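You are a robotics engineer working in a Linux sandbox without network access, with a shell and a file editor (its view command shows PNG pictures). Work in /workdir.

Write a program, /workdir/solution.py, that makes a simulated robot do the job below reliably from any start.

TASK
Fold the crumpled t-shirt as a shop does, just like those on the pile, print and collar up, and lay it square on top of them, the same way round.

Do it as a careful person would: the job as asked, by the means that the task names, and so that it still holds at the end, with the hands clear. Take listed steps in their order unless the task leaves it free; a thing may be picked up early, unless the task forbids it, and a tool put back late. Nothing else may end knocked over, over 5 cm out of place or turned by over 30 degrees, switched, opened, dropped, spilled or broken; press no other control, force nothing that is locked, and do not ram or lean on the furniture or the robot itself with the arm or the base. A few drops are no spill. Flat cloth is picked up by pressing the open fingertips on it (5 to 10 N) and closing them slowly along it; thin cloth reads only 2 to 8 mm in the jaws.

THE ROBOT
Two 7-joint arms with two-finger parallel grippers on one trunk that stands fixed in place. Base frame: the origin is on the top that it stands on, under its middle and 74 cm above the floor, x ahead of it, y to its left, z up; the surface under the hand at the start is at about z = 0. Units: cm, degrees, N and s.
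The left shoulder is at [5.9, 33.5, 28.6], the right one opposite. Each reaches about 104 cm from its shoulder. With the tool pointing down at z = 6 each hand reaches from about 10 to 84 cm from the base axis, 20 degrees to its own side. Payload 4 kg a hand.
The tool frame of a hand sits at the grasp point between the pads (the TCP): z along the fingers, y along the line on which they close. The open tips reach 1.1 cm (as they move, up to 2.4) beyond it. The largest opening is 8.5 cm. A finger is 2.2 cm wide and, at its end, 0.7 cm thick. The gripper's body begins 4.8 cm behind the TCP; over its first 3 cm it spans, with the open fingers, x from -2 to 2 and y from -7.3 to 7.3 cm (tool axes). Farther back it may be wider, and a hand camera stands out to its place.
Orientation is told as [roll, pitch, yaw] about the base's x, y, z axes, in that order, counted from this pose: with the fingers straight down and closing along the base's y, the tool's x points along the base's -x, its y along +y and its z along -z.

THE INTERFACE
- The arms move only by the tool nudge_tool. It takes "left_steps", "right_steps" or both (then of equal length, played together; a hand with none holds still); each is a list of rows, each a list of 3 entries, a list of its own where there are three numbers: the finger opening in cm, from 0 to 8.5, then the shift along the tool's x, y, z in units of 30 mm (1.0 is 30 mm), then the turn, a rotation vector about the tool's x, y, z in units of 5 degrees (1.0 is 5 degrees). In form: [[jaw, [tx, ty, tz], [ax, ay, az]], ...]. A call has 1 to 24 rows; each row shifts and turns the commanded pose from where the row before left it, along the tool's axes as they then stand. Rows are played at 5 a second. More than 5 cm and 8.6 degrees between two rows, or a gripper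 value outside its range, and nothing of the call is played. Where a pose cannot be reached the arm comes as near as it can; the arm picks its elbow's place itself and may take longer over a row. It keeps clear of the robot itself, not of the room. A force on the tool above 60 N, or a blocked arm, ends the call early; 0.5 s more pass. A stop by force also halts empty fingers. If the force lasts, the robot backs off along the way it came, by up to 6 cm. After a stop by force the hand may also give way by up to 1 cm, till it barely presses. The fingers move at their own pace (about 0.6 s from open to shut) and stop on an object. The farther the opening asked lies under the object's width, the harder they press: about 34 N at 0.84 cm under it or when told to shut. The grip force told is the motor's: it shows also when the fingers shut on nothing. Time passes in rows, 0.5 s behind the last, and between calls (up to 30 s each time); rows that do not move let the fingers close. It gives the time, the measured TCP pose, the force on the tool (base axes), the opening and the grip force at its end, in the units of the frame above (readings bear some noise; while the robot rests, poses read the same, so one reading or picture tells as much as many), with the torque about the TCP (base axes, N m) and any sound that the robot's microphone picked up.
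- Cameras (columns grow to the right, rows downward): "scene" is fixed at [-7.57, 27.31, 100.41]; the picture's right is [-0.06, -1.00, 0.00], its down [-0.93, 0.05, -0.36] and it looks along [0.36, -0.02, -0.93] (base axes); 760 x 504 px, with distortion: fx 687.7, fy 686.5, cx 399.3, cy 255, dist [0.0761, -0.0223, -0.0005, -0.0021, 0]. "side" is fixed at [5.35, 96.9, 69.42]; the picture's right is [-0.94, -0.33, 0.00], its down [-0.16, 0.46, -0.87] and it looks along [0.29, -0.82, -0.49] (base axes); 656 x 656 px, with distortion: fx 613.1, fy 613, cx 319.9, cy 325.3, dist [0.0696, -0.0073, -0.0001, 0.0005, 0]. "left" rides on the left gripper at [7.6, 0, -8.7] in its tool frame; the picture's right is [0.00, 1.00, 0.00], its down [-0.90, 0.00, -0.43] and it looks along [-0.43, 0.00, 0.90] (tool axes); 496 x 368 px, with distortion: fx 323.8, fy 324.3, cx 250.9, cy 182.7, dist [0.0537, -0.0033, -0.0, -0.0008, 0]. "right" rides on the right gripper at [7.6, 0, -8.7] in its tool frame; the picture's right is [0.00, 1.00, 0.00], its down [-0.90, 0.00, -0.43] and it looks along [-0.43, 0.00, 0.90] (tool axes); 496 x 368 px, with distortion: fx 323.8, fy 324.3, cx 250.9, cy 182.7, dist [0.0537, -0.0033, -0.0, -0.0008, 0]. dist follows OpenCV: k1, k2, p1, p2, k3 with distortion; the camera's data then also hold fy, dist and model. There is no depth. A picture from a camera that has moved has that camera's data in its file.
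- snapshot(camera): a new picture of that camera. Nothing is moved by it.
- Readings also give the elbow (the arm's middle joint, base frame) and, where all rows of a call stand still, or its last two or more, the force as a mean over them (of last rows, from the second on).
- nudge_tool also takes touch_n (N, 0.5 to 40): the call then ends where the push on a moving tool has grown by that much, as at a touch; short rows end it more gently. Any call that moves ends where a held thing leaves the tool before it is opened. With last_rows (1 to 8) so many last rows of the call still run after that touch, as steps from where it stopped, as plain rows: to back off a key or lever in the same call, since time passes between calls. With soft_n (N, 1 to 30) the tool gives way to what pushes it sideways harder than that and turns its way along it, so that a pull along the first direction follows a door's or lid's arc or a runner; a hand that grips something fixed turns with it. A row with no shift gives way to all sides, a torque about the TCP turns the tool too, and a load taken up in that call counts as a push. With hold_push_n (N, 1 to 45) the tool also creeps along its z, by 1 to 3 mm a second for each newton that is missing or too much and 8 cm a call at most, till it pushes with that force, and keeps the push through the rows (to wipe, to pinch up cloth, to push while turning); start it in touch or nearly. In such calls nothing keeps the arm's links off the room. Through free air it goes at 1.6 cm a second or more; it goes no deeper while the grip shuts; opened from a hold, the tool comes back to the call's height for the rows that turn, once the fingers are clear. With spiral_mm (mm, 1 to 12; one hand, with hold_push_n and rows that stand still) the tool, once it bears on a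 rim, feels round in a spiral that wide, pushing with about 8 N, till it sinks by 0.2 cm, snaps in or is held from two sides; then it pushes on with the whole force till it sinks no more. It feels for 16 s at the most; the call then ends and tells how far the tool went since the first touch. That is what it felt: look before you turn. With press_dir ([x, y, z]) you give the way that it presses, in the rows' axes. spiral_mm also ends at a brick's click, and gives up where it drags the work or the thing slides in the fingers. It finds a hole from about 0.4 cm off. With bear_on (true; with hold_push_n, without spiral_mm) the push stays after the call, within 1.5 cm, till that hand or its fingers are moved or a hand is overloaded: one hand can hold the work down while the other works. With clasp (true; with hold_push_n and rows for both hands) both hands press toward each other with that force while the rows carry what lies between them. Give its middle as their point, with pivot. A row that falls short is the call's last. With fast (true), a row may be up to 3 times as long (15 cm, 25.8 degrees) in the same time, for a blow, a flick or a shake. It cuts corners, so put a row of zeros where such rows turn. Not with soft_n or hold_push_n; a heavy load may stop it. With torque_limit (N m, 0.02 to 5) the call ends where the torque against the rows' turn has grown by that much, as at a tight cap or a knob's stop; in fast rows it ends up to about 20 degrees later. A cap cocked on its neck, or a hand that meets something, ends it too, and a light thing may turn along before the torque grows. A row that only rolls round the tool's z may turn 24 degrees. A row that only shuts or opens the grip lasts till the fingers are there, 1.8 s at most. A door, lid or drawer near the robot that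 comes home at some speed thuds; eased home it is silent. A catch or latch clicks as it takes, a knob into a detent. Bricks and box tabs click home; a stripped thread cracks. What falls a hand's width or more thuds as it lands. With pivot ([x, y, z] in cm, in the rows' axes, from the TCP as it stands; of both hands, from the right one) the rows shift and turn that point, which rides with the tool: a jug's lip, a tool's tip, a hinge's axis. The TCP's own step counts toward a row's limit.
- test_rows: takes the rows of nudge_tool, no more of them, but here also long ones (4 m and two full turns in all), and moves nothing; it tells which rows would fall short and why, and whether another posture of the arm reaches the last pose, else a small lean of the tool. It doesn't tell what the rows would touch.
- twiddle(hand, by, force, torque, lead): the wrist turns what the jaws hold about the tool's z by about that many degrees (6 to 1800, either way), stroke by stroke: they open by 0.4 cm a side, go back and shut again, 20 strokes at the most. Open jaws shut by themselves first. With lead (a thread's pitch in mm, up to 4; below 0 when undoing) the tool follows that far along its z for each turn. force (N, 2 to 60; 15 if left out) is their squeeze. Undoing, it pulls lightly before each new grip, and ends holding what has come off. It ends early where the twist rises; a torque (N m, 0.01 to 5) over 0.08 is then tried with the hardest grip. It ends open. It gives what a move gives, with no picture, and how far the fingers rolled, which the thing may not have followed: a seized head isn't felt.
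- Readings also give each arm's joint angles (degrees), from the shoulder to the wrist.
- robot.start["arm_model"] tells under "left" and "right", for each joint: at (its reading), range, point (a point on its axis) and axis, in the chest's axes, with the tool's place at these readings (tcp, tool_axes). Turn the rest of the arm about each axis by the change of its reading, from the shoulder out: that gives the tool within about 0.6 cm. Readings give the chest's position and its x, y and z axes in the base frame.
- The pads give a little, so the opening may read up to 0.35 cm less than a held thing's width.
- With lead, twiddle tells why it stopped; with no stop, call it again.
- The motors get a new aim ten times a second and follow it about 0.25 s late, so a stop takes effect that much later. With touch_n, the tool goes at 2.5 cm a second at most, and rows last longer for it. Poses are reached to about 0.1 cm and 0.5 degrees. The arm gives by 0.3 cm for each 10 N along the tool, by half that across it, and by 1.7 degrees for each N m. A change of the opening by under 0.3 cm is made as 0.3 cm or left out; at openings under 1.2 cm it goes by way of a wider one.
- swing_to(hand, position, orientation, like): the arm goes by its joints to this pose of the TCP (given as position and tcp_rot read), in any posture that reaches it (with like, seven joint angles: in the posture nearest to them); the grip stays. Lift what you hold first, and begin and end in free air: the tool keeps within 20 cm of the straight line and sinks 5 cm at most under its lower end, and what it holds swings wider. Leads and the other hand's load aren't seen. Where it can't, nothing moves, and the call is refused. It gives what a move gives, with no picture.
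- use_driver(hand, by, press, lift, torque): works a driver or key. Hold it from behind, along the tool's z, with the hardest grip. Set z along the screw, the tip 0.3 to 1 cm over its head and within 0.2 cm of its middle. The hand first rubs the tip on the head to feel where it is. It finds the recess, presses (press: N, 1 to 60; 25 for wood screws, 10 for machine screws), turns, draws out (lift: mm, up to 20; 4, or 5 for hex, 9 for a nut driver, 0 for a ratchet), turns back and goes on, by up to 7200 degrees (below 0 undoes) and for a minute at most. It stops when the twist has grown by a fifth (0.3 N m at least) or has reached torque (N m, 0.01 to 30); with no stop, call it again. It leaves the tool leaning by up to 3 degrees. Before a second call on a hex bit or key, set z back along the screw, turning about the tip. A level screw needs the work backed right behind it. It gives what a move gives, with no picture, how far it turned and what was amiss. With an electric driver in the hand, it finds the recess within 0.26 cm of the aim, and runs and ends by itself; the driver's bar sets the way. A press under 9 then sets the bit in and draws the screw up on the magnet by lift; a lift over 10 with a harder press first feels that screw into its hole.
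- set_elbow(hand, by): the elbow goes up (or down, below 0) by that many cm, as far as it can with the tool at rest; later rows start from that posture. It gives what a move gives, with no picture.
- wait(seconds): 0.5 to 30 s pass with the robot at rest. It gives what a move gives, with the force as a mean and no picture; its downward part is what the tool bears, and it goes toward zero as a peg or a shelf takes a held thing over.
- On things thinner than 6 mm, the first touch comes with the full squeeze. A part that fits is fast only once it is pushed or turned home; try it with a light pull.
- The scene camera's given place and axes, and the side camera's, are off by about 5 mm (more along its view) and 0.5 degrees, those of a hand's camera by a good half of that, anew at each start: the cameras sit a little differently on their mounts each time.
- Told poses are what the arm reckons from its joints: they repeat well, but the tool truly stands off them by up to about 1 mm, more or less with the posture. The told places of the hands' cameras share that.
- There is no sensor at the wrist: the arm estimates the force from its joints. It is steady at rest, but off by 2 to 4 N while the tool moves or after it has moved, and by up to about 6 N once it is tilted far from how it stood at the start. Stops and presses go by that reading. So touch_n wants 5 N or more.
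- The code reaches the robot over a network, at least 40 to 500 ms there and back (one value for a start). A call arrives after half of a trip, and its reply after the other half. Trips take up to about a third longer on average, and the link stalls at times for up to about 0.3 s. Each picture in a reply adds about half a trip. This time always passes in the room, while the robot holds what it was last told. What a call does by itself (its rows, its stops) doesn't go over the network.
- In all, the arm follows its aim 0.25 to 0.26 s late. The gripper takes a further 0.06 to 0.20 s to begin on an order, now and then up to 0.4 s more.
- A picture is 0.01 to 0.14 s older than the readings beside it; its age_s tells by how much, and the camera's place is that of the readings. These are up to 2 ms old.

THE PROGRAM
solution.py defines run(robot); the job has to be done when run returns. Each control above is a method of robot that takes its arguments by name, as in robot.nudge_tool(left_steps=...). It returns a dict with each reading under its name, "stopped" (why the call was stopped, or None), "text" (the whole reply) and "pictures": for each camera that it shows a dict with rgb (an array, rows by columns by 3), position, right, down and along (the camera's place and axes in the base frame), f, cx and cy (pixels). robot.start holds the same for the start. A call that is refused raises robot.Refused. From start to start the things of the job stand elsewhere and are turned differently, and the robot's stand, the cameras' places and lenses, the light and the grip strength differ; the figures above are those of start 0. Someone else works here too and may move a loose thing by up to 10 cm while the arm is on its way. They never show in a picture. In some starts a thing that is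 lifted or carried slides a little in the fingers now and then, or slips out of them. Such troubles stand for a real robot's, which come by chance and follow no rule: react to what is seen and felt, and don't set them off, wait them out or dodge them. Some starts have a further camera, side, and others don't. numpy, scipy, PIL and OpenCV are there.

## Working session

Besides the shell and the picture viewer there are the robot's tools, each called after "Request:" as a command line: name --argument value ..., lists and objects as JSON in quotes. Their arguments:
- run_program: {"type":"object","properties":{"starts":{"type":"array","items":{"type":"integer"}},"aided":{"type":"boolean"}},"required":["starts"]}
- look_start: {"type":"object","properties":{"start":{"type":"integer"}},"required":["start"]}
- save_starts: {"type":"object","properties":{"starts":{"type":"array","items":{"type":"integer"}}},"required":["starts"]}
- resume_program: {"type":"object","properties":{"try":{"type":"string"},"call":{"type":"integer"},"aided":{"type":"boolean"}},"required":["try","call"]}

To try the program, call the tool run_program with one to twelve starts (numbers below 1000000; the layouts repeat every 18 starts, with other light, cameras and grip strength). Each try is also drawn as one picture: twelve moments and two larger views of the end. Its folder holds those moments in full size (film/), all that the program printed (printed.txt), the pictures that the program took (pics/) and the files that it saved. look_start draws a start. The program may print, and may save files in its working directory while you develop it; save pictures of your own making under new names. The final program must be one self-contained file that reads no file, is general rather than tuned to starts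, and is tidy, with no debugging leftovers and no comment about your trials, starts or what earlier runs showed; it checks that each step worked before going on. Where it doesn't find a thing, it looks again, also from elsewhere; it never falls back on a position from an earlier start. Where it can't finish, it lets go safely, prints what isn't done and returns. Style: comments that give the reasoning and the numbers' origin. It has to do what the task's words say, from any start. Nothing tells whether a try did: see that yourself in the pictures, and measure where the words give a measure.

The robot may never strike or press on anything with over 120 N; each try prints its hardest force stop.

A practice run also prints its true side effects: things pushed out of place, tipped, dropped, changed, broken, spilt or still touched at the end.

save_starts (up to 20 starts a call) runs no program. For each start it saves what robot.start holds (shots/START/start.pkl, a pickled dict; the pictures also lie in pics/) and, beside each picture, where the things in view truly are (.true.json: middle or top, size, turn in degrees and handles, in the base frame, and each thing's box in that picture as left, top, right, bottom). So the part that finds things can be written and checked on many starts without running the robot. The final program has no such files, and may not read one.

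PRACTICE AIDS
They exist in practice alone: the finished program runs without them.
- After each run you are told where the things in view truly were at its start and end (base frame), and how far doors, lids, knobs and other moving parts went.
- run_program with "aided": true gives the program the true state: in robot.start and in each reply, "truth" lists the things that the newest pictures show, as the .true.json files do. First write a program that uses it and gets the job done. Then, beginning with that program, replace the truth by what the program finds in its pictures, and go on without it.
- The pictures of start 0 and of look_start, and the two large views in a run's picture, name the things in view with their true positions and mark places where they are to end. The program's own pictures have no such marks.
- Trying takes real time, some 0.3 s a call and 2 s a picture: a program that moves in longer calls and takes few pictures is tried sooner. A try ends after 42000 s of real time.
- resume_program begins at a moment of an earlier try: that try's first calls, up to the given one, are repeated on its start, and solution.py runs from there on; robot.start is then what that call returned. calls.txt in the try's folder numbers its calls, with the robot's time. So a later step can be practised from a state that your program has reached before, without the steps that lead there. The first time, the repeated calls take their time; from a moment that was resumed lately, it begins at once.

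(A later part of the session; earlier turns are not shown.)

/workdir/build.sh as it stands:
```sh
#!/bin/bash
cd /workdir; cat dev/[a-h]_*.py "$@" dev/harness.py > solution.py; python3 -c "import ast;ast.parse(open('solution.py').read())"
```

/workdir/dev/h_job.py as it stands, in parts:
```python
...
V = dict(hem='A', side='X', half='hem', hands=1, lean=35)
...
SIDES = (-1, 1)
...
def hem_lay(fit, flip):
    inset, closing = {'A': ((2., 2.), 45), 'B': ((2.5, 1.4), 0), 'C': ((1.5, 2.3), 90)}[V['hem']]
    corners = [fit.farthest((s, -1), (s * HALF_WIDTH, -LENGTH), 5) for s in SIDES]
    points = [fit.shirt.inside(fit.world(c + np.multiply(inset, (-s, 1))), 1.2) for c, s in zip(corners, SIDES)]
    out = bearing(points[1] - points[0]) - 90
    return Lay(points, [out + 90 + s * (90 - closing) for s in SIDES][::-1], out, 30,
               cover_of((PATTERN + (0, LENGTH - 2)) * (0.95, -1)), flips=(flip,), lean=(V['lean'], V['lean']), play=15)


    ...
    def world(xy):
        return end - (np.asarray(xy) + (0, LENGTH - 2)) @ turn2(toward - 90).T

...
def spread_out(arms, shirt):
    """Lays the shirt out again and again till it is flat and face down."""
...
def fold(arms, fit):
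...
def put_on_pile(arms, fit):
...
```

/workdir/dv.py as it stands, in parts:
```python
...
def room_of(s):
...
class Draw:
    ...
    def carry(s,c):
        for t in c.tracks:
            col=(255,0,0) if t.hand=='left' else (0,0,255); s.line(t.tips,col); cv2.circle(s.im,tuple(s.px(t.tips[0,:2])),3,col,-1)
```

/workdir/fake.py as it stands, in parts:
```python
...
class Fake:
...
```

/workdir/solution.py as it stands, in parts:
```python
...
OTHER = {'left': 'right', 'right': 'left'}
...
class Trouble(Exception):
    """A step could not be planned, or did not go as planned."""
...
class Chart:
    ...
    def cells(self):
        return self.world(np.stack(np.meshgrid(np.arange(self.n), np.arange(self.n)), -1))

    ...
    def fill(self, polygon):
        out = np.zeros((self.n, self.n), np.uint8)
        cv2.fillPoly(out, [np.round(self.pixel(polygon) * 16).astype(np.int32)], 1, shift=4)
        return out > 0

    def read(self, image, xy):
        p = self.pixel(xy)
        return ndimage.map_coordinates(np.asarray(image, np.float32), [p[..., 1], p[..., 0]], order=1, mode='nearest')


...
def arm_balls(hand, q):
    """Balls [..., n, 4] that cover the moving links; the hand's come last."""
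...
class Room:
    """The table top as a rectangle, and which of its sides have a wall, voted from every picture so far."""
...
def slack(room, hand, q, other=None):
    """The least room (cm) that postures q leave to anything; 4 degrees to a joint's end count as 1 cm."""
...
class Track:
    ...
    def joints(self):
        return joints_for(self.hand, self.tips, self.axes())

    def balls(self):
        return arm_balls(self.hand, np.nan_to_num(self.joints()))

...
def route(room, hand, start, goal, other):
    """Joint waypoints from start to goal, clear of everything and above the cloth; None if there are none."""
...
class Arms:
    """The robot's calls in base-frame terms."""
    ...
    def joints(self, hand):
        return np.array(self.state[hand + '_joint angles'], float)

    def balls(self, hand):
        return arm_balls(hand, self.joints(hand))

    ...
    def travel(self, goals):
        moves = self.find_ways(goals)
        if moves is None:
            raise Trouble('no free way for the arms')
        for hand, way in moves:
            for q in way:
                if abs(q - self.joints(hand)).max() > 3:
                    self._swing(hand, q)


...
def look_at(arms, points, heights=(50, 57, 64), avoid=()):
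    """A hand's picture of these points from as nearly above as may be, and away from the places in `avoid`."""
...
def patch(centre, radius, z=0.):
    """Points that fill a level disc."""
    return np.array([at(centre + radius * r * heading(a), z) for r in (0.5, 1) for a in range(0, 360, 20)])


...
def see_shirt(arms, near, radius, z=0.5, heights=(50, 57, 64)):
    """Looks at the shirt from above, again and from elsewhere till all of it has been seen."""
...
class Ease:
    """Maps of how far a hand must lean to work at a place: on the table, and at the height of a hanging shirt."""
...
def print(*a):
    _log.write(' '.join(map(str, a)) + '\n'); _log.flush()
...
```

View /workdir/start0/pics/000_scene.png

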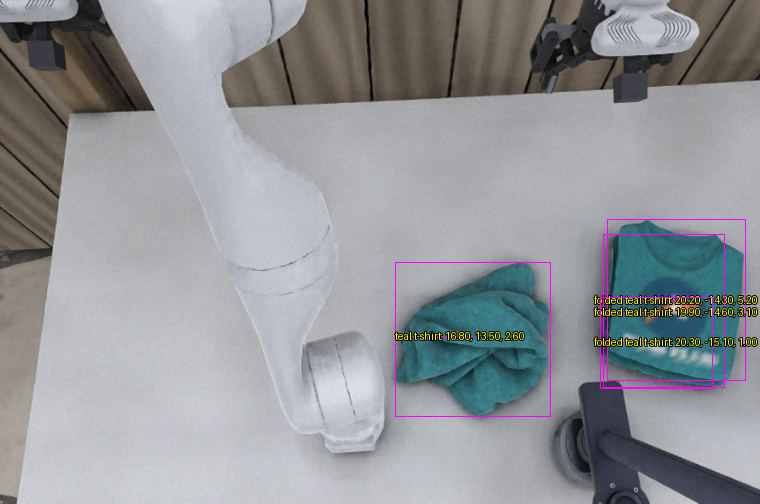

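View /workdir/start0/pics/000_side.png

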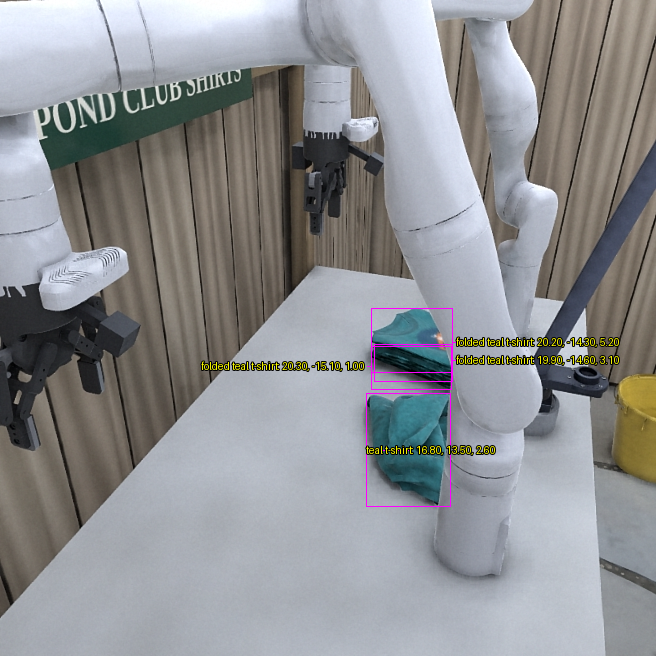

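```bash
cd /workdir && cat fake.py; cat t_t1.py; grep -v '^        ' runs/008_start0/log.txt | head -60
```

```text
"""kinematic stand-in for quick offline checks of the planning code"""
import pickle,json,numpy as np,glob,sys,os
class Fake:
    class Refused(Exception): pass
    def __init__(s,i,G):
        s.G=G; s.start=pickle.load(open(f'/workdir/shots/{i}/start.pkl','rb')); s.st=dict(s.start)
        T={}
        for f in sorted(glob.glob(f'/workdir/shots/{i}/pics/*.true.json')):
            for t in json.load(open(f))['things']: T[tuple(t['centre'])]=t
        s.start['truth']=list(T.values()); s.st['text']=''
    def _set(s,h,p,R,q):
        s.st=dict(s.st); s.st[h+'_position']=np.round(p,2).tolist(); s.st[h+'_tcp_rot']=s.G['told_angles'](R).round(1).tolist(); s.st[h+'_joint angles']=list(q)
    def swing_to(s,hand,position,orientation,like):
        s._set(hand,position,s.G['tool'](orientation[2],orientation[1],orientation[0]),like); return s.st
    def nudge_tool(s,**kw):
        G=s.G
        for h in('left','right'):
            if h+'_steps' in kw:
                r=s.st[h+'_tcp_rot']; p=np.array(s.st[h+'_position']); R=G['tool'](r[2],r[1],r[0])
                for j,t,a in kw[h+'_steps']:
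                    p=p+R@np.array(t)*3; R=R@G['Rotation'].from_rotvec(np.array(a)*5,degrees=True).as_matrix()
                s._set(h,p,R,G['inverse'](h,p,R)); s.st[h+'_finger_gap']=max(j,.4)
        return s.st
    def wait(s,seconds): return s.st
    def snapshot(s,camera):
        cam=dict(s.start['pictures'][camera]); cam['rgb']=cam['rgb']*0+1
        if camera in('left','right'):
            r=s.st[camera+'_tcp_rot']; R=s.G['tool'](r[2],r[1],r[0]); cam.update(position=s.st[camera+'_position']+R@s.G['LENS'],right=R[:,1],down=R@(-.902,0,-.431),along=R@(-.431,0,.902))
        return {'pictures':{camera:cam}}
if __name__=='__main__':
    os.makedirs('/tmp/fk',exist_ok=True); os.chdir('/tmp/fk')
    for i in map(int,sys.argv[1:]):
        G={}; exec(open('/workdir/solution.py').read(),G); G['run'](Fake(i,G)); print('==',i); os.system("grep -v '^        ' log.txt | cut -c1-150")
from dv import *
import re
def sees(run,s):
    d=f'runs/{run}_start{s}'; out=[]; cur=[]
    for line in open(d+'/log.txt'):
        m=re.match(r'\s+#(\d+) snapshot',line)
        if m: cur.append(f'{d}/cam{int(m.group(1)):03d}.pkl')
        if line.startswith('SEE'): out.append(cur); cur=[]
    return out
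if __name__=='__main__':
  ims=[]
  for s,k in((0,4),(6,3),(9,4),(2,3),(30,4),(6,4)):
    cams=[loadcam(f) for f in sees('008',s)[k]]; t=[t for t in cams[-1]['truth'] if 'neck' in t][0]
    c=np.array(t['own_corners'])[:,:2]; n=np.array(t['neck'][:2]); room,_=room_of(s%18)
    S=Sighting(room,cams,np.array(t['centre'][:2]))
    pr=read_prints(cams[0],n,30,.5); a=pr[0][1] if pr else bearing(n-c[:2].mean(0))
    ch=Chart(n-22*heading(a),28,10,a-90); xy=ch.cells()
    im=np.dstack([S.chart.read(S.rgb[...,i],xy) for i in range(3)])[::-1].clip(0,255).astype(np.uint8).copy()
    for g in range(-25,26,5):
        p=int(ch.n/2+g*10); cv2.line(im,(p,0),(p,ch.n),(255,255,0) if g==0 else (200,200,255),1)
    for g in range(0,46,5):
        p=int(ch.n/2-220+g*10); cv2.line(im,(0,p),(ch.n,p),(255,255,0) if g==0 else (200,200,255),1)
    print(s,k,np.round((c-n)@turn2(a-90),1).tolist(),[np.round((p[0]-n)@turn2(a-90),1) for p in pr]); ims.append(im)
  tile(ims,3,'view/a.png')
   #1 swing_to {'hand': 'right', 'like': [58.0, 9.0, 0.0, 65.0, -28.0, 89.0, 58.0]} t=6.3 real=8 
   #2 snapshot {'camera': 'right'} t=None real=9 
SEE 0 area 329 blue 0 open 0.24 [[18.7, 13.1, 0.1], [14.5, 18.3, 0.1], [11.8, 21.6, 0.5], [24.4, 7.2, 0.1]] [15.2, 24.9, 0.1] top 7.3 d [6.7, 11.0, 8.2, 4.3, 14.9, 19.1]
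VARIANT 3 closing 0
plan True 0.3647682513880659 [44. 30.] 315.0 strain 0.11614814814814815 1.5203488479860816 8.575700759887695
   #3 swing_to {'hand': 'right', 'like': [0.0, -10.0, 0.0, 100.0, 0.0, 90.0, 0.0]} t=15.7 real=24 
   #4 swing_to {'hand': 'left', 'like': [61.0, 19.0, 0.0, 121.0, 11.0, 44.0, -122.0]} t=19.9 real=28 
   #5 nudge_tool {'left_steps': 3} t=21.2 real=45 
   #6 nudge_tool {'left_steps': 7, 'hold_push_n': 7} t=28.9 real=347 
   #7 nudge_tool {'left_steps': 23} t=35.2 real=537 
   #8 nudge_tool {'left_steps': 19} t=39.7 real=628 
   #9 nudge_tool {'left_steps': 3} t=42.2 real=672 
   #10 nudge_tool {'left_steps': 3} t=43.7 real=689 
   #11 nudge_tool {'left_steps': 1} t=45.2 real=690 
held True
   #12 swing_to {'hand': 'left', 'like': [-39.0, -14.0, 0.0, 83.0, -16.0, 91.0, 36.0]} t=49.9 real=693 
   #13 snapshot {'camera': 'left'} t=None real=695 
SEE 1 area 568 blue 0 open 0.39 [[29.8, 44.6, 0.2], [11.2, 55.3, 0.6], [16.7, 53.7, 0.1], [43.3, 28.9, 0.6]] [33.6, 49.6, 0.2] top 4.8 d [21.5, 16.0, 20.7, 5.7, 41.6, 36.4]
plan 2.9353208596103615 [16. 42.] 180.0 1 strain 1.6530648885230952 0.6702637976514625 5.572603464126587
   #14 swing_to {'hand': 'right', 'like': [35.0, 10.0, 0.0, 95.0, 0.0, 75.0, -0.0]} t=58.4 real=705 
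   #15 swing_to {'hand': 'right', 'like': [66.0, 63.0, 0.0, 34.0, 15.0, 77.0, 109.0]} t=64.8 real=709 
   #16 swing_to {'hand': 'left', 'like': [-67.0, 17.0, 0.0, 126.0, 4.0, 52.0, 8.0]} t=67.7 real=711 
   #17 nudge_tool {'right_steps': 3, 'left_steps': 3} t=69.5 real=727 
   #18 nudge_tool {'right_steps': 7, 'left_steps': 7, 'hold_push_n': 7} t=72.8 real=798 
   #19 nudge_tool {'right_steps': 17, 'left_steps': 17} t=77.2 real=929 
   #20 nudge_tool {'right_steps': 4, 'left_steps': 4, 'touch_n': 6} t=79.8 real=1002 stopped in row 4 (left hand): the force on the tool changed by as much as was asked; the commanded pose now lies on the row's line, as far along as the tool got
      !! stopped in row 4 (left hand): the force on the tool changed by as much as was asked; the commanded pose now lies on the row's line, as far along as the tool got
   #21 nudge_tool {'right_steps': 19, 'left_steps': 19} t=84.3 real=1090 
   #22 nudge_tool {'right_steps': 3, 'left_steps': 3} t=86.0 real=1126 
   #23 nudge_tool {'right_steps': 3, 'left_steps': 3} t=87.4 real=1146 
   #24 nudge_tool {'right_steps': 1, 'left_steps': 1} t=89.0 real=1149 
held True 42.70188572271373
   #25 swing_to {'hand': 'right', 'like': [0.0, -10.0, 0.0, 100.0, 0.0, 90.0, 0.0]} t=94.6 real=1153 
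   #26 swing_to {'hand': 'left', 'like': [-23.0, -6.0, 0.0, 75.0, 0.0, 88.0, -8.0]} t=98.9 real=1156 
   #27 snapshot {'camera': 'left'} t=None real=1157 
   #28 swing_to {'hand': 'right', 'like': [76.0, 40.0, 0.0, 27.0, 2.0, 84.0, -17.0]} t=104.3 real=1161 
   #29 snapshot {'camera': 'right'} t=None real=1162 
   #30 swing_to {'hand': 'right', 'like': [67.0, 16.0, 0.0, 68.0, 2.0, 63.0, -44.0]} t=108.2 real=1165 
   #31 snapshot {'camera': 'right'} t=None real=1165 
   #32 swing_to {'hand': 'right', 'like': [83.0, -9.0, 0.0, 95.0, 15.0, 44.0, -32.0]} t=111.5 real=1168 
   #33 snapshot {'camera': 'right'} t=None real=1169 
SEE 2 area 934 blue 0 open 0.63 [[27.8, 40.4, 0.1], [13.8, 64.7, 1.0], [43.3, 51.1, 1.3], [15.3, 19.8, 0.5]] [34.5, 27.1, 0.2] top 3.8 d [28.1, 18.9, 24.1, 32.5, 44.9, 42.0]
PAIR 2 3 [np.False_, np.True_, np.True_, np.True_]
shrunk 50 33
plan 2.4896594799793648 [16. 42.] 180.0 -1 strain 0.8040901563996534 0.8316988841244042 11.961304664611816
   #34 swing_to {'hand': 'left', 'like': [-27.0, 23.0, 0.0, 112.0, 0.0, 44.0, 76.0]} t=129.1 real=1192 
   #35 swing_to {'hand': 'right', 'like': [80.0, 10.0, 0.0, 95.0, 0.0, 75.0, -31.0]} t=131.6 real=1193 
   #36 swing_to {'hand': 'right', 'like': [80.0, 41.0, 0.0, 80.0, -0.0, 60.0, -61.0]} t=134.1 real=1195 
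   #37 nudge_tool {'left_steps': 3, 'right_steps': 3} t=135.9 real=1210 
   #38 nudge_tool {'left_steps': 7, 'right_steps': 7, 'hold_push_n': 7} t=143.4 real=1372 
   #39 nudge_tool {'left_steps': 19, 'right_steps': 19} t=148.1 real=1486 
   #40 nudge_tool {'left_steps': 4, 'right_steps': 4, 'touch_n': 6} t=150.6 real=1562 stopped in row 4 (left hand): the force on the tool changed by as much as was asked; the commanded pose now lies on the row's line, as far along as the tool got
      !! stopped in row 4 (left hand): the force on the tool changed by as much as was asked; the commanded pose now lies on the row's line, as far along as the tool got
   #41 nudge_tool {'left_steps': 19, 'right_steps': 19} t=155.1 real=1666 
   #42 nudge_tool {'left_steps': 3, 'right_steps': 3} t=156.8 real=1694 
   #43 nudge_tool {'left_steps': 3, 'right_steps': 3} t=158.3 real=1706 
   #44 nudge_tool {'left_steps': 1, 'right_steps': 1} t=159.8 real=1707 
held True 43.308752997087424
   #45 swing_to {'hand': 'left', 'like': [-14.0, 8.0, 0.0, 58.0, -13.0, 102.0, 40.0]} t=164.7 real=1711 
   #46 snapshot {'camera': 'left'} t=None real=1712 
```

```bash
cd /workdir && python3 - <<'E'
import re
p='dev/h_job.py'; s=open(p).read()
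s=s.replace("[out + 90 + s * (90 - closing) for s in SIDES][::-1]","[out + 90 - s * closing for s in SIDES]")
open(p,'w').write(s)
E
cat > dev/x3.py <<'E'


IDS = {4524:0,4508:1,5403:2,3779:3,3679:4,4477:5,5431:6,4182:7,4554:8,4551:9,4596:10,4594:11,4712:12,4515:13,4127:14,4560:15,4577:16,3880:17}
def note(*a): print(*a)
_n = [0]
def look(arms, points, z=0.5, **options):
    shirt = see_shirt(arms, points, z, **options)
    t = [t for t in arms.robot.truth or [] if 'neck' in t]
    print('SEE', _n[0], 'area %.0f blue %.0f' % (shirt.area, shirt.blue.sum() / 16), t and [t[0][k] for k in ('lies_open', 'own_corners', 'neck', 'top_z')]); _n[0] += 1
    return shirt
_job = run
def run(robot):
    k = IDS[int(round(robot.start['left_position'][0] * 100))]
    V.update({0: dict(hem='A', side='X', half='hem', hands=2, lean=35),
              2: dict(hem='B', side='Y', half='hem', hands=1, lean=35),
              3: dict(hem='C', side='X', half='collar', hands=2, lean=35),
              4: dict(hem='A', side='Y', half='collar', hands=1, lean=35),
              5: dict(hem='C', side='X', half='hem', hands=2, lean=20),
              6: dict(hem='B', side='Y', half='collar', hands=2, lean=20),
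              7: dict(hem='A', side='X', half='collar', hands=2, lean=20),
              9: dict(hem='C', side='X', half='hem', hands=1, lean=45),
              12: dict(hem='B', side='X', half='hem', hands=2, lean=45),
              15: dict(hem='C', side='Y', half='collar', hands=1, lean=35),
              17: dict(hem='A', side='Y', half='hem', hands=2, lean=35)}.get(k, {}))
    CLOSE_ROWS[:] = [[1, 1, .75, .5, .25, 0, 0], [1, .66, .33, 0], [1, .5, 0]][k % 3]
    print('VARIANT', k, V, CLOSE_ROWS)
    room = Room()
    arms = Arms(robot, room)
    near = survey(arms)
    shirt = look(arms, patch(near, 20), 1.5)
    room.ease = Ease(room)
    put_on_pile(arms, fold(arms, spread_out(arms, shirt)))
    look_at(arms, patch(room.pile.centre, 16, room.pile.top + 2), heights=(38, 44))
    print('SEE end', robot.truth)
E
cat > dry.py <<'E'
"""dry run of solution.py on a kinematic stand-in with an ideal shirt: dry.py starts..."""
import sys,os,pickle,time,numpy as np,cv2
sys.path.insert(0,'/workdir')
from fake import Fake
import dv
def dry(i,face_up=True):
    G={}; exec(open('/workdir/solution.py').read(),G)
    src,t=dv.room_of(i); P=G['PATTERN']; T2=G['turn2']; H=G['heading']
    S=dict(poly=np.array(t['centre'][:2])+np.array([H(a)*(11+2*np.cos(np.radians(4*a))) for a in range(0,360,10)]),blue=False,n=0,frame=None)
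    def survey(arms):
        arms.room.__dict__.update({k:v for k,v in src.__dict__.items() if k not in('chart','pile')})
        arms.room.pile=G['Pile'](src.pile.centre-2.25*H(src.pile.collar),src.pile.collar,6.2); return np.array(t['centre'][:2])
    G['survey']=survey; G['Room'].add=lambda s,c:None; G['Room'].fit=lambda s:None; G['note_pile']=lambda r,c:True
    def init(s,room,cams,near,z=.5):
        s.chart=ch=G['Chart'](near,62,4); s.mask=ch.fill(S['poly']); s.known=s.mask|True; s.rgb=np.zeros((ch.n,ch.n,3),np.float32)
        s.blue=G['shrink'](s.mask,40)&S['blue']; s.area=s.mask.sum()/16; s.points=ch.cells()[s.mask]; s.cut_off=[]; s.centre=s.points.mean(0)
        s.outline=ch.world(max(cv2.findContours(s.mask.astype(np.uint8),cv2.RETR_EXTERNAL,cv2.CHAIN_APPROX_NONE)[0],key=len)[:,0])
    G['Sighting'].__init__=init
    perform=G['Lay'].perform
    def lay(s,arms,*a,**k):
        r=perform(s,arms,*a,**k); A=T2(s.toward-90); S['last']=s
        if s.level>0: return r
        if not s.two: S['poly']=s.end+np.array([(0,2),(8,-10),(9,-25),(0,-43),(-8,-25),(-6,-10)])@A.T
        elif s.splay: S['poly']=s.end+np.array([(-23,1),(23,1),(19,-8),(15.8,-7),(15.8,-31),(-15.8,-31),(-15.8,-7),(-19,-8)])@A.T; S['blue']=face_up
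        else:
            S['frame']=lambda xy:s.end-(np.asarray(xy)+(0,39.2))@A.T; S['local']=P.copy(); S['poly']=S['frame'](P); S['blue']^=bool(s.flip)
        return r
    G['Lay'].perform=lay
    fo=G['fold_over']
    def fold_over(arms,carry,*a,**k):
        r=fo(arms,carry,*a,**k); o=S['frame']((0,0)); ex,ey=S['frame']((1,0))-o,S['frame']((0,1))-o
        d=carry.tracks[0].tips[-1,:2]-carry.tracks[0].tips[0,:2]; L=S['local']
        if abs(d@ex)>abs(d@ey): L[:,0]=np.maximum(L[:,0],-9.4) if d@ex>0 else np.minimum(L[:,0],9.4)
        else: L[:,1]=np.maximum(L[:,1],-21.9) if d@ey>0 else np.minimum(L[:,1],-19.3)
        S['poly']=S['frame'](L); return r
    G['fold_over']=fold_over
    r=Fake(i,G); r.st['stopped']=None; t0=time.time(); G['run'](r)
    print('==',i,'%.0f s'%(time.time()-t0)); os.system("grep -v '^   [ #]\\|^SEE\\|^STRIP\\|^held\\|^flat\\|^agree' log.txt | cut -c1-170")
    return G,S
if __name__=='__main__':
    os.chdir('/workdir'); 
    for i in map(int,sys.argv[1:]):
        os.makedirs(f'/tmp/fk{i}',exist_ok=True); dv.room_of(i); os.chdir(f'/tmp/fk{i}'); dry(i)
E
./build.sh dev/x3.py; (python3 dry.py 0 2 3 4 5 6 > /tmp/d1.txt 2>&1 &  python3 dry.py 7 9 12 15 17 1 > /tmp/d2.txt 2>&1; wait); cat /tmp/d1.txt /tmp/d2.txt
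```

```text
VARIANT 0 {'hem': 'A', 'side': 'X', 'half': 'hem', 'hands': 2, 'lean': 35} [1, 1, 0.75, 0.5, 0.25, 0, 0]
LAY tip cost 1.4 [48. 33.] 30.0 flip False strain 0.6 slack 1.1
LAY corners cost 0.2 [48. 27.] 0.0 flip True strain 0.1 slack 1.3
LAY hem cost 38.0 [33.  0.] 270.0 flip True strain 8.5 slack 0.5
SIDE -1 [-15.6 -41. ] [-24.  -10.1] None
Traceback (most recent call last):
  File "<string>", line 1472, in run
  File "<string>", line 1433, in run
  File "<string>", line 1359, in fold
  File "<string>", line 1359, in <genexpr>
  File "/workdir/dry.py", line 31, in fold_over
  File "<string>", line 1207, in fold_over
  File "<string>", line 980, in pinch
AttributeError: 'NoneType' object has no attribute 'approach'

VARIANT 2 {'hem': 'B', 'side': 'Y', 'half': 'hem', 'hands': 1, 'lean': 35} [1, 0.5, 0]
LAY tip cost 0.0 [51. 27.] 30.0 flip False strain 0.0 slack 1.3
LAY corners cost 0.2 [ 51. -21.] 0.0 flip True strain 0.0 slack 1.3
LAY hem cost 10.3 [ 42. -24.] 300.0 flip True strain 8.4 slack 1.2
SIDE -1 [-15.5 -41.1] [-24. -10.] (np.float64(12.3), [[[8.0, 2.0], [16.0, 8.0]], [[23.0, 6.0], [16.0, 8.0]]])
SIDE 1 [ 15.9 -41. ] [ 24.2 -10.2] (np.float64(4.5), [[[0.0, 0.0], [-8.0, -16.0]], [[14.0, 8.0], [-16.0, -8.0]]])
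HALF 0.5749966882967641 -41.04583915661806 ['left', 'right'] 3.1 [[[-7.0, -4.0], [-16.0, 8.0]], [[-0.0, -0.0], [0.0, 24.0]]]
Traceback (most recent call last):
  File "<string>", line 1472, in run
  File "<string>", line 1433, in run
  File "<string>", line 1370, in fold
  File "/workdir/dry.py", line 31, in fold_over
  File "<string>", line 1207, in fold_over
  File "<string>", line 980, in pinch
  File "<string>", line 644, in travel
Trouble: no free way for the arms

VARIANT 3 {'hem': 'C', 'side': 'X', 'half': 'collar', 'hands': 2, 'lean': 35} [1, 1, 0.75, 0.5, 0.25, 0, 0]
LAY tip cost 0.2 [45. 24.] 90.0 flip False strain 0.0 slack 2.3
LAY corners cost 0.0 [48. 27.] 0.0 flip True strain 0.0 slack 2.6
LAY hem cost 9.6 [ 42. -12.] 285.0 flip True strain 9.2 slack 0.9
SIDE -1 [-15.7 -41. ] [-23.9 -10.1] (np.float64(4.9), [[[-8.0, 14.0], [24.0, 8.0]], [[0.0, -8.0], [24.0, 0.0]]])
SIDE 1 [ 15.8 -41.1] [ 24.3 -10.2] (np.float64(6.6), [[[0.0, -0.0], [-8.0, 0.0]], [[-0.0, 0.0], [-16.0, -8.0]]])
HALF 0.6142831823445172 -41.24522672434935 ['right', 'left'] 6.0 [[[-7.0, -4.0], [-16.0, 8.0]], [[15.0, 4.0], [8.0, -16.0]]]
CARRY ['left'] 0.7 [[[0.0, 0.0], [8.0, 16.0]]]
VARIANT 4 {'hem': 'A', 'side': 'Y', 'half': 'collar', 'hands': 1, 'lean': 35} [1, 0.66, 0.33, 0]
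LAY tip cost 0.3 [45. 33.] 60.0 flip False strain 0.0 slack 1.3
LAY corners cost 0.3 [48.  0.] 0.0 flip True strain 0.3 slack 1.0
LAY hem cost 11.7 [33. 36.] 75.0 flip True strain 8.1 slack 0.2
SIDE -1 [-15.6 -41.1] [-24.  -10.2] (np.float64(5.7), [[[0.0, -0.0], [-8.0, 16.0]], [[7.0, -4.0], [-24.0, 0.0]]])
SIDE 1 [ 16. -41.] [ 24.2 -10.1] (np.float64(8.7), [[[24.0, -0.0], [24.0, 0.0]], [[-14.0, 8.0], [24.0, 0.0]]])
HALF 0.24961682014926234 -41.248326467633916 ['left', 'right'] 3.7 [[[8.0, -2.0], [8.0, 32.0]], [[0.0, -0.0], [8.0, -8.0]]]
CARRY ['right'] 0.5 [[[-0.0, 0.0], [0.0, -16.0]]]
VARIANT 5 {'hem': 'C', 'side': 'X', 'half': 'hem', 'hands': 2, 'lean': 20} [1, 0.5, 0]
LAY tip cost 0.5 [48. 30.] 74.0 flip False strain 0.2 slack 1.2
LAY corners cost 0.0 [48. 27.] -1.0 flip True strain 0.0 slack 2.4
LAY hem cost 8.6 [33. -9.] 269.0 flip True strain 4.5 slack 1.1
SIDE -1 [-15.7 -41. ] [-23.9 -10.2] (np.float64(4.4), [[[2.0, 8.0], [8.0, 0.0]], [[-0.0, -24.0], [8.0, -8.0]]])
SIDE 1 [ 16. -41.] [ 24.  -10.1] (np.float64(2.7), [[[2.0, -8.0], [-8.0, 0.0]], [[0.0, 0.0], [0.0, -8.0]]])
HALF -0.3633347732367147 -41.088109927662515 ['right', 'left'] 2.2 [[[0.0, -0.0], [-8.0, -8.0]], [[8.0, -0.0], [0.0, 8.0]]]
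CARRY ['right', 'left'] 7.0 [[[-16.0, 0.0], [24.0, -24.0]], [[16.0, -0.0], [0.0, 8.0]]]
VARIANT 6 {'hem': 'B', 'side': 'Y', 'half': 'collar', 'hands': 2, 'lean': 20} [1, 1, 0.75, 0.5, 0.25, 0, 0]
LAY tip cost 0.0 [51. 27.] 31.0 flip False strain 0.0 slack 1.3
LAY corners cost 0.2 [45. 12.] 346.0 flip True strain 0.0 slack 1.2
LAY hem cost 8.8 [42. 27.] 61.0 flip True strain 6.9 slack 1.4
SIDE -1 [-15.7 -41. ] [-23.9 -10.3] (np.float64(1.9), [[[0.0, -0.0], [0.0, 0.0]], [[14.0, -8.0], [-8.0, 0.0]]])
SIDE 1 [ 15.8 -41.1] [ 24.1 -10.1] (np.float64(2.4), [[[8.0, -2.0], [8.0, 0.0]], [[-11.0, 11.0], [8.0, 0.0]]])
HALF -0.587840879088589 -41.12654590195465 ['left', 'right'] 1.6 [[[7.0, -4.0], [8.0, 32.0]], [[-7.0, 4.0], [0.0, 0.0]]]
CARRY ['right', 'left'] 6.6 [[[28.0, -15.0], [0.0, -32.0]], [[7.0, -4.0], [32.0, 8.0]]]
e "<string>", line 1433, in run
  File "<string>", line 1359, in fold
  File "<string>", line 1359, in <genexpr>
  File "/workdir/dry.py", line 31, in fold_over
    r=fo(arms,carry,*a,**k); o=S['frame']((0,0)); ex,ey=S['frame']((1,0))-o,S['frame']((0,1))-o
  File "<string>", line 1207, in fold_over
  File "<string>", line 980, in pinch
AttributeError: 'NoneType' object has no attribute 'approach'

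== 0 5 s
tring>", line 1472, in run
  File "<string>", line 1433, in run
  File "<string>", line 1370, in fold
  File "/workdir/dry.py", line 31, in fold_over
    r=fo(arms,carry,*a,**k); o=S['frame']((0,0)); ex,ey=S['frame']((1,0))-o,S['frame']((0,1))-o
  File "<string>", line 1207, in fold_over
  File "<string>", line 980, in pinch
  File "<string>", line 644, in travel
Trouble: no free way for the arms

== 2 17 s
== 3 13 s
== 4 12 s
== 5 12 s
== 6 20 s
VARIANT 7 {'hem': 'A', 'side': 'X', 'half': 'collar', 'hands': 2, 'lean': 20} [1, 0.66, 0.33, 0]
LAY tip cost 0.9 [51. 30.] 30.0 flip False strain 0.5 slack 1.6
LAY corners cost 0.2 [48. 27.] 0.0 flip True strain 0.0 slack 2.6
LAY hem cost 19.9 [42.  6.] 285.0 flip True strain 5.9 slack 1.1
SIDE -1 [-15.7 -41. ] [-23.9 -10.1] (np.float64(5.7), [[[0.0, -8.0], [8.0, 0.0]], [[0.0, -40.0], [16.0, 0.0]]])
SIDE 1 [ 15.8 -41.1] [ 24.3 -10.2] (np.float64(3.5), [[[0.0, -0.0], [-8.0, 0.0]], [[-4.0, 7.0], [8.0, 0.0]]])
HALF 0.6142831823443791 -41.24522672434988 ['left'] 0.4 [[[8.0, 2.0], [8.0, -8.0]]]
CARRY ['right', 'left'] 5.9 [[[-15.0, -4.0], [32.0, -32.0]], [[15.0, 4.0], [0.0, 8.0]]]
VARIANT 9 {'hem': 'C', 'side': 'X', 'half': 'hem', 'hands': 1, 'lean': 45} [1, 1, 0.75, 0.5, 0.25, 0, 0]
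LAY tip cost 0.1 [48. 30.] 45.0 flip False strain 0.1 slack 0.9
LAY corners cost 0.1 [48. -3.] 345.0 flip True strain 0.0 slack 1.3
LAY hem cost 10.7 [51.  9.] 15.0 flip True strain 12.4 slack 1.3
SIDE -1 [-15.7 -41.1] [-24.  -10.2] (np.float64(8.9), [[[-14.0, -8.0], [-8.0, 24.0]], [[8.0, -0.0], [0.0, 24.0]]])
SIDE 1 [ 15.8 -41.2] [ 24.3 -10. ] (np.float64(9.6), [[[7.0, 4.0], [0.0, -24.0]], [[21.0, 12.0], [8.0, -24.0]]])
Traceback (most recent call last):
  File "<string>", line 1472, in run
  File "<string>", line 1433, in run
  File "<string>", line 1359, in fold
  File "<string>", line 1359, in <genexpr>
  File "/workdir/dry.py", line 31, in fold_over
  File "<string>", line 1207, in fold_over
  File "<string>", line 980, in pinch
  File "<string>", line 644, in travel
Trouble: no free way for the arms

VARIANT 12 {'hem': 'B', 'side': 'X', 'half': 'hem', 'hands': 2, 'lean': 45} [1, 1, 0.75, 0.5, 0.25, 0, 0]
LAY tip cost 0.1 [42. 21.] 90.0 flip False strain 0.0 slack 1.0
LAY corners cost 0.0 [48. 27.] 0.0 flip True strain 0.0 slack 2.6
LAY hem cost 12.6 [51. 12.] 15.0 flip True strain 14.5 slack 0.7
SIDE -1 [-15.7 -41.1] [-24.  -10.2] (np.float64(9.0), [[[-14.0, -8.0], [-8.0, 24.0]], [[8.0, -0.0], [0.0, 24.0]]])
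SIDE 1 [ 15.8 -41.2] [ 24.3 -10. ] (np.float64(9.5), [[[7.0, 4.0], [0.0, -24.0]], [[21.0, 12.0], [8.0, -24.0]]])
HALF 2.7543836063067375 -41.333476168349414 ['left'] 2.4 [[[-0.0, 0.0], [-8.0, -8.0]]]
CARRY ['right', 'left'] 14.4 [[[6.0, -23.0], [-24.0, -24.0]], [[-0.0, 0.0], [32.0, 8.0]]]
VARIANT 15 {'hem': 'C', 'side': 'Y', 'half': 'collar', 'hands': 1, 'lean': 35} [1, 1, 0.75, 0.5, 0.25, 0, 0]
LAY tip cost 0.1 [48. 30.] 45.0 flip False strain 0.0 slack 1.6
LAY corners cost 0.1 [ 48. -27.] 0.0 flip True strain 0.0 slack 1.9
LAY hem cost 9.8 [42. 24.] 60.0 flip True strain 10.1 slack 0.0
SIDE -1 [-15.7 -40.9] [-24.  -10.1] (np.float64(4.1), [[[0.0, -0.0], [-8.0, 16.0]], [[17.0, -17.0], [-16.0, 8.0]]])
SIDE 1 [ 15.8 -41.1] [ 24.1 -10.1] (np.float64(12.0), [[[8.0, -2.0], [16.0, -8.0]], [[23.0, -6.0], [16.0, -8.0]]])
HALF -0.014573489622640157 -41.1680595862536 ['left', 'right'] 3.1 [[[7.0, -4.0], [16.0, 32.0]], [[-6.0, 6.0], [0.0, 0.0]]]
CARRY ['right'] 0.1 [[[-0.0, 0.0], [0.0, -8.0]]]
VARIANT 17 {'hem': 'A', 'side': 'Y', 'half': 'hem', 'hands': 2, 'lean': 35} [1, 0.5, 0]
LAY tip cost 0.8 [51. 30.] 29.0 flip False strain 0.6 slack 1.6
LAY corners cost 0.3 [48. 27.] 344.0 flip True strain 0.4 slack 0.7
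LAY hem cost 15.2 [39.  3.] 284.0 flip True strain 10.8 slack 1.1
SIDE -1 [-15.7 -41. ] [-24.  -10.1] (np.float64(13.0), [[[-24.0, 0.0], [24.0, 0.0]], [[40.0, -1.0], [24.0, 0.0]]])
SIDE 1 [ 15.9 -41. ] [ 24.2 -10. ] (np.float64(8.8), [[[0.0, -0.0], [-8.0, 0.0]], [[-0.0, -0.0], [0.0, -24.0]]])
HALF -0.010207229907606141 -41.22298507085729 ['right', 'left'] 4.8 [[[8.0, -0.0], [0.0, -8.0]], [[16.0, 4.0], [0.0, 24.0]]]
CARRY ['left'] 2.1 [[[8.0, 2.0], [-8.0, 8.0]]]
VARIANT 1 {'hem': 'A', 'side': 'X', 'half': 'hem', 'hands': 1, 'lean': 35} [1, 0.66, 0.33, 0]
LAY tip cost 0.6 [27.  3.] 134.5 flip False strain 0.2 slack 2.6
Traceback (most recent call last):
  File "<string>", line 1472, in run
  File "<string>", line 1433, in run
  File "<string>", line 1335, in spread_out
  File "/workdir/dry.py", line 21, in lay
  File "<string>", line 1151, in perform
  File "<string>", line 980, in pinch
  File "<string>", line 644, in travel
Trouble: no free way for the arms

== 7 9 s
", line 1433, in run
  File "<string>", line 1359, in fold
  File "<string>", line 1359, in <genexpr>
  File "/workdir/dry.py", line 31, in fold_over
    r=fo(arms,carry,*a,**k); o=S['frame']((0,0)); ex,ey=S['frame']((1,0))-o,S['frame']((0,1))-o
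  File "<string>", line 1207, in fold_over
  File "<string>", line 980, in pinch
  File "<string>", line 644, in travel
Trouble: no free way for the arms

== 9 16 s
== 12 20 s
== 15 12 s
== 17 12 s
k (most recent call last):
  File "<string>", line 1472, in run
  File "<string>", line 1433, in run
  File "<string>", line 1335, in spread_out
  File "/workdir/dry.py", line 21, in lay
    r=perform(s,arms,*a,**k); A=T2(s.toward-90); S['last']=s
  File "<string>", line 1151, in perform
  File "<string>", line 980, in pinch
  File "<string>", line 644, in travel
Trouble: no free way for the arms

== 1 3 s
```

```bash
cd /workdir && cat > t_w1.py <<'E'
import dry,sys,os,numpy as np
src=open('/workdir/solution.py').read()
src=src.replace("            raise Trouble('no free way for the arms')","""            print('NOWAY', {h:(self.joints(h).round().tolist(), g.round().tolist(), slack(self.room,h,g).round(1), slack(self.room,h,g,arm_balls(OTHER[h],goals[OTHER[h]])).round(1), slack(self.room,h,self.joints(h),self.balls(OTHER[h])).round(1), route(self.room,h,self.joints(h),g,np.array([[0,0,-99,1.]])) is not None) for h,g in goals.items()})
            raise Trouble('no free way for the arms')""")
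open('/workdir/solution.py','w').write(src)
E
python3 t_w1.py; python3 dry.py 2 9 1 >/dev/null 2>&1; grep -h NOWAY /tmp/fk{2,9,1}/log.txt
```

```text
NOWAY {'left': ([-40.0, -20.0, 0.0, 122.0, 0.0, 78.0, 0.0], [67.0, 60.0, 0.0, 39.0, 8.0, 82.0, 82.0], np.float64(2.5), np.float64(-0.6), np.float64(4.1), True), 'right': ([57.0, -1.0, 0.0, 76.0, 15.0, 95.0, -55.0], [17.0, 27.0, 0.0, 104.0, -0.0, 49.0, 13.0], np.float64(5.0), np.float64(-0.6), np.float64(4.1), True)}
NOWAY {'left': ([56.0, 11.0, 0.0, 60.0, 3.0, 98.0, 6.0], [11.0, 32.0, 0.0, 97.0, -6.0, 57.0, -37.0], np.float64(5.1), np.float64(0.3), np.float64(3.5), True), 'right': ([-40.0, -20.0, 0.0, 122.0, 0.0, 78.0, 0.0], [70.0, 59.0, 0.0, 47.0, -15.0, 93.0, -38.0], np.float64(3.1), np.float64(0.3), np.float64(5.0), True)}
NOWAY {'left': ([46.0, 18.0, 0.0, 71.0, -23.0, 90.0, 105.0], [140.0, -10.0, 0.0, 100.0, 0.0, 90.0, 0.0], np.float64(2.3), np.float64(2.3), np.float64(5.5), False), 'right': ([14.0, 16.0, 49.0, 86.0, -12.0, 83.0, -144.0], [49.0, 21.0, 0.0, 118.0, -8.0, 47.0, -43.0], np.float64(6.0), np.float64(6.0), np.float64(4.1), True)}
```

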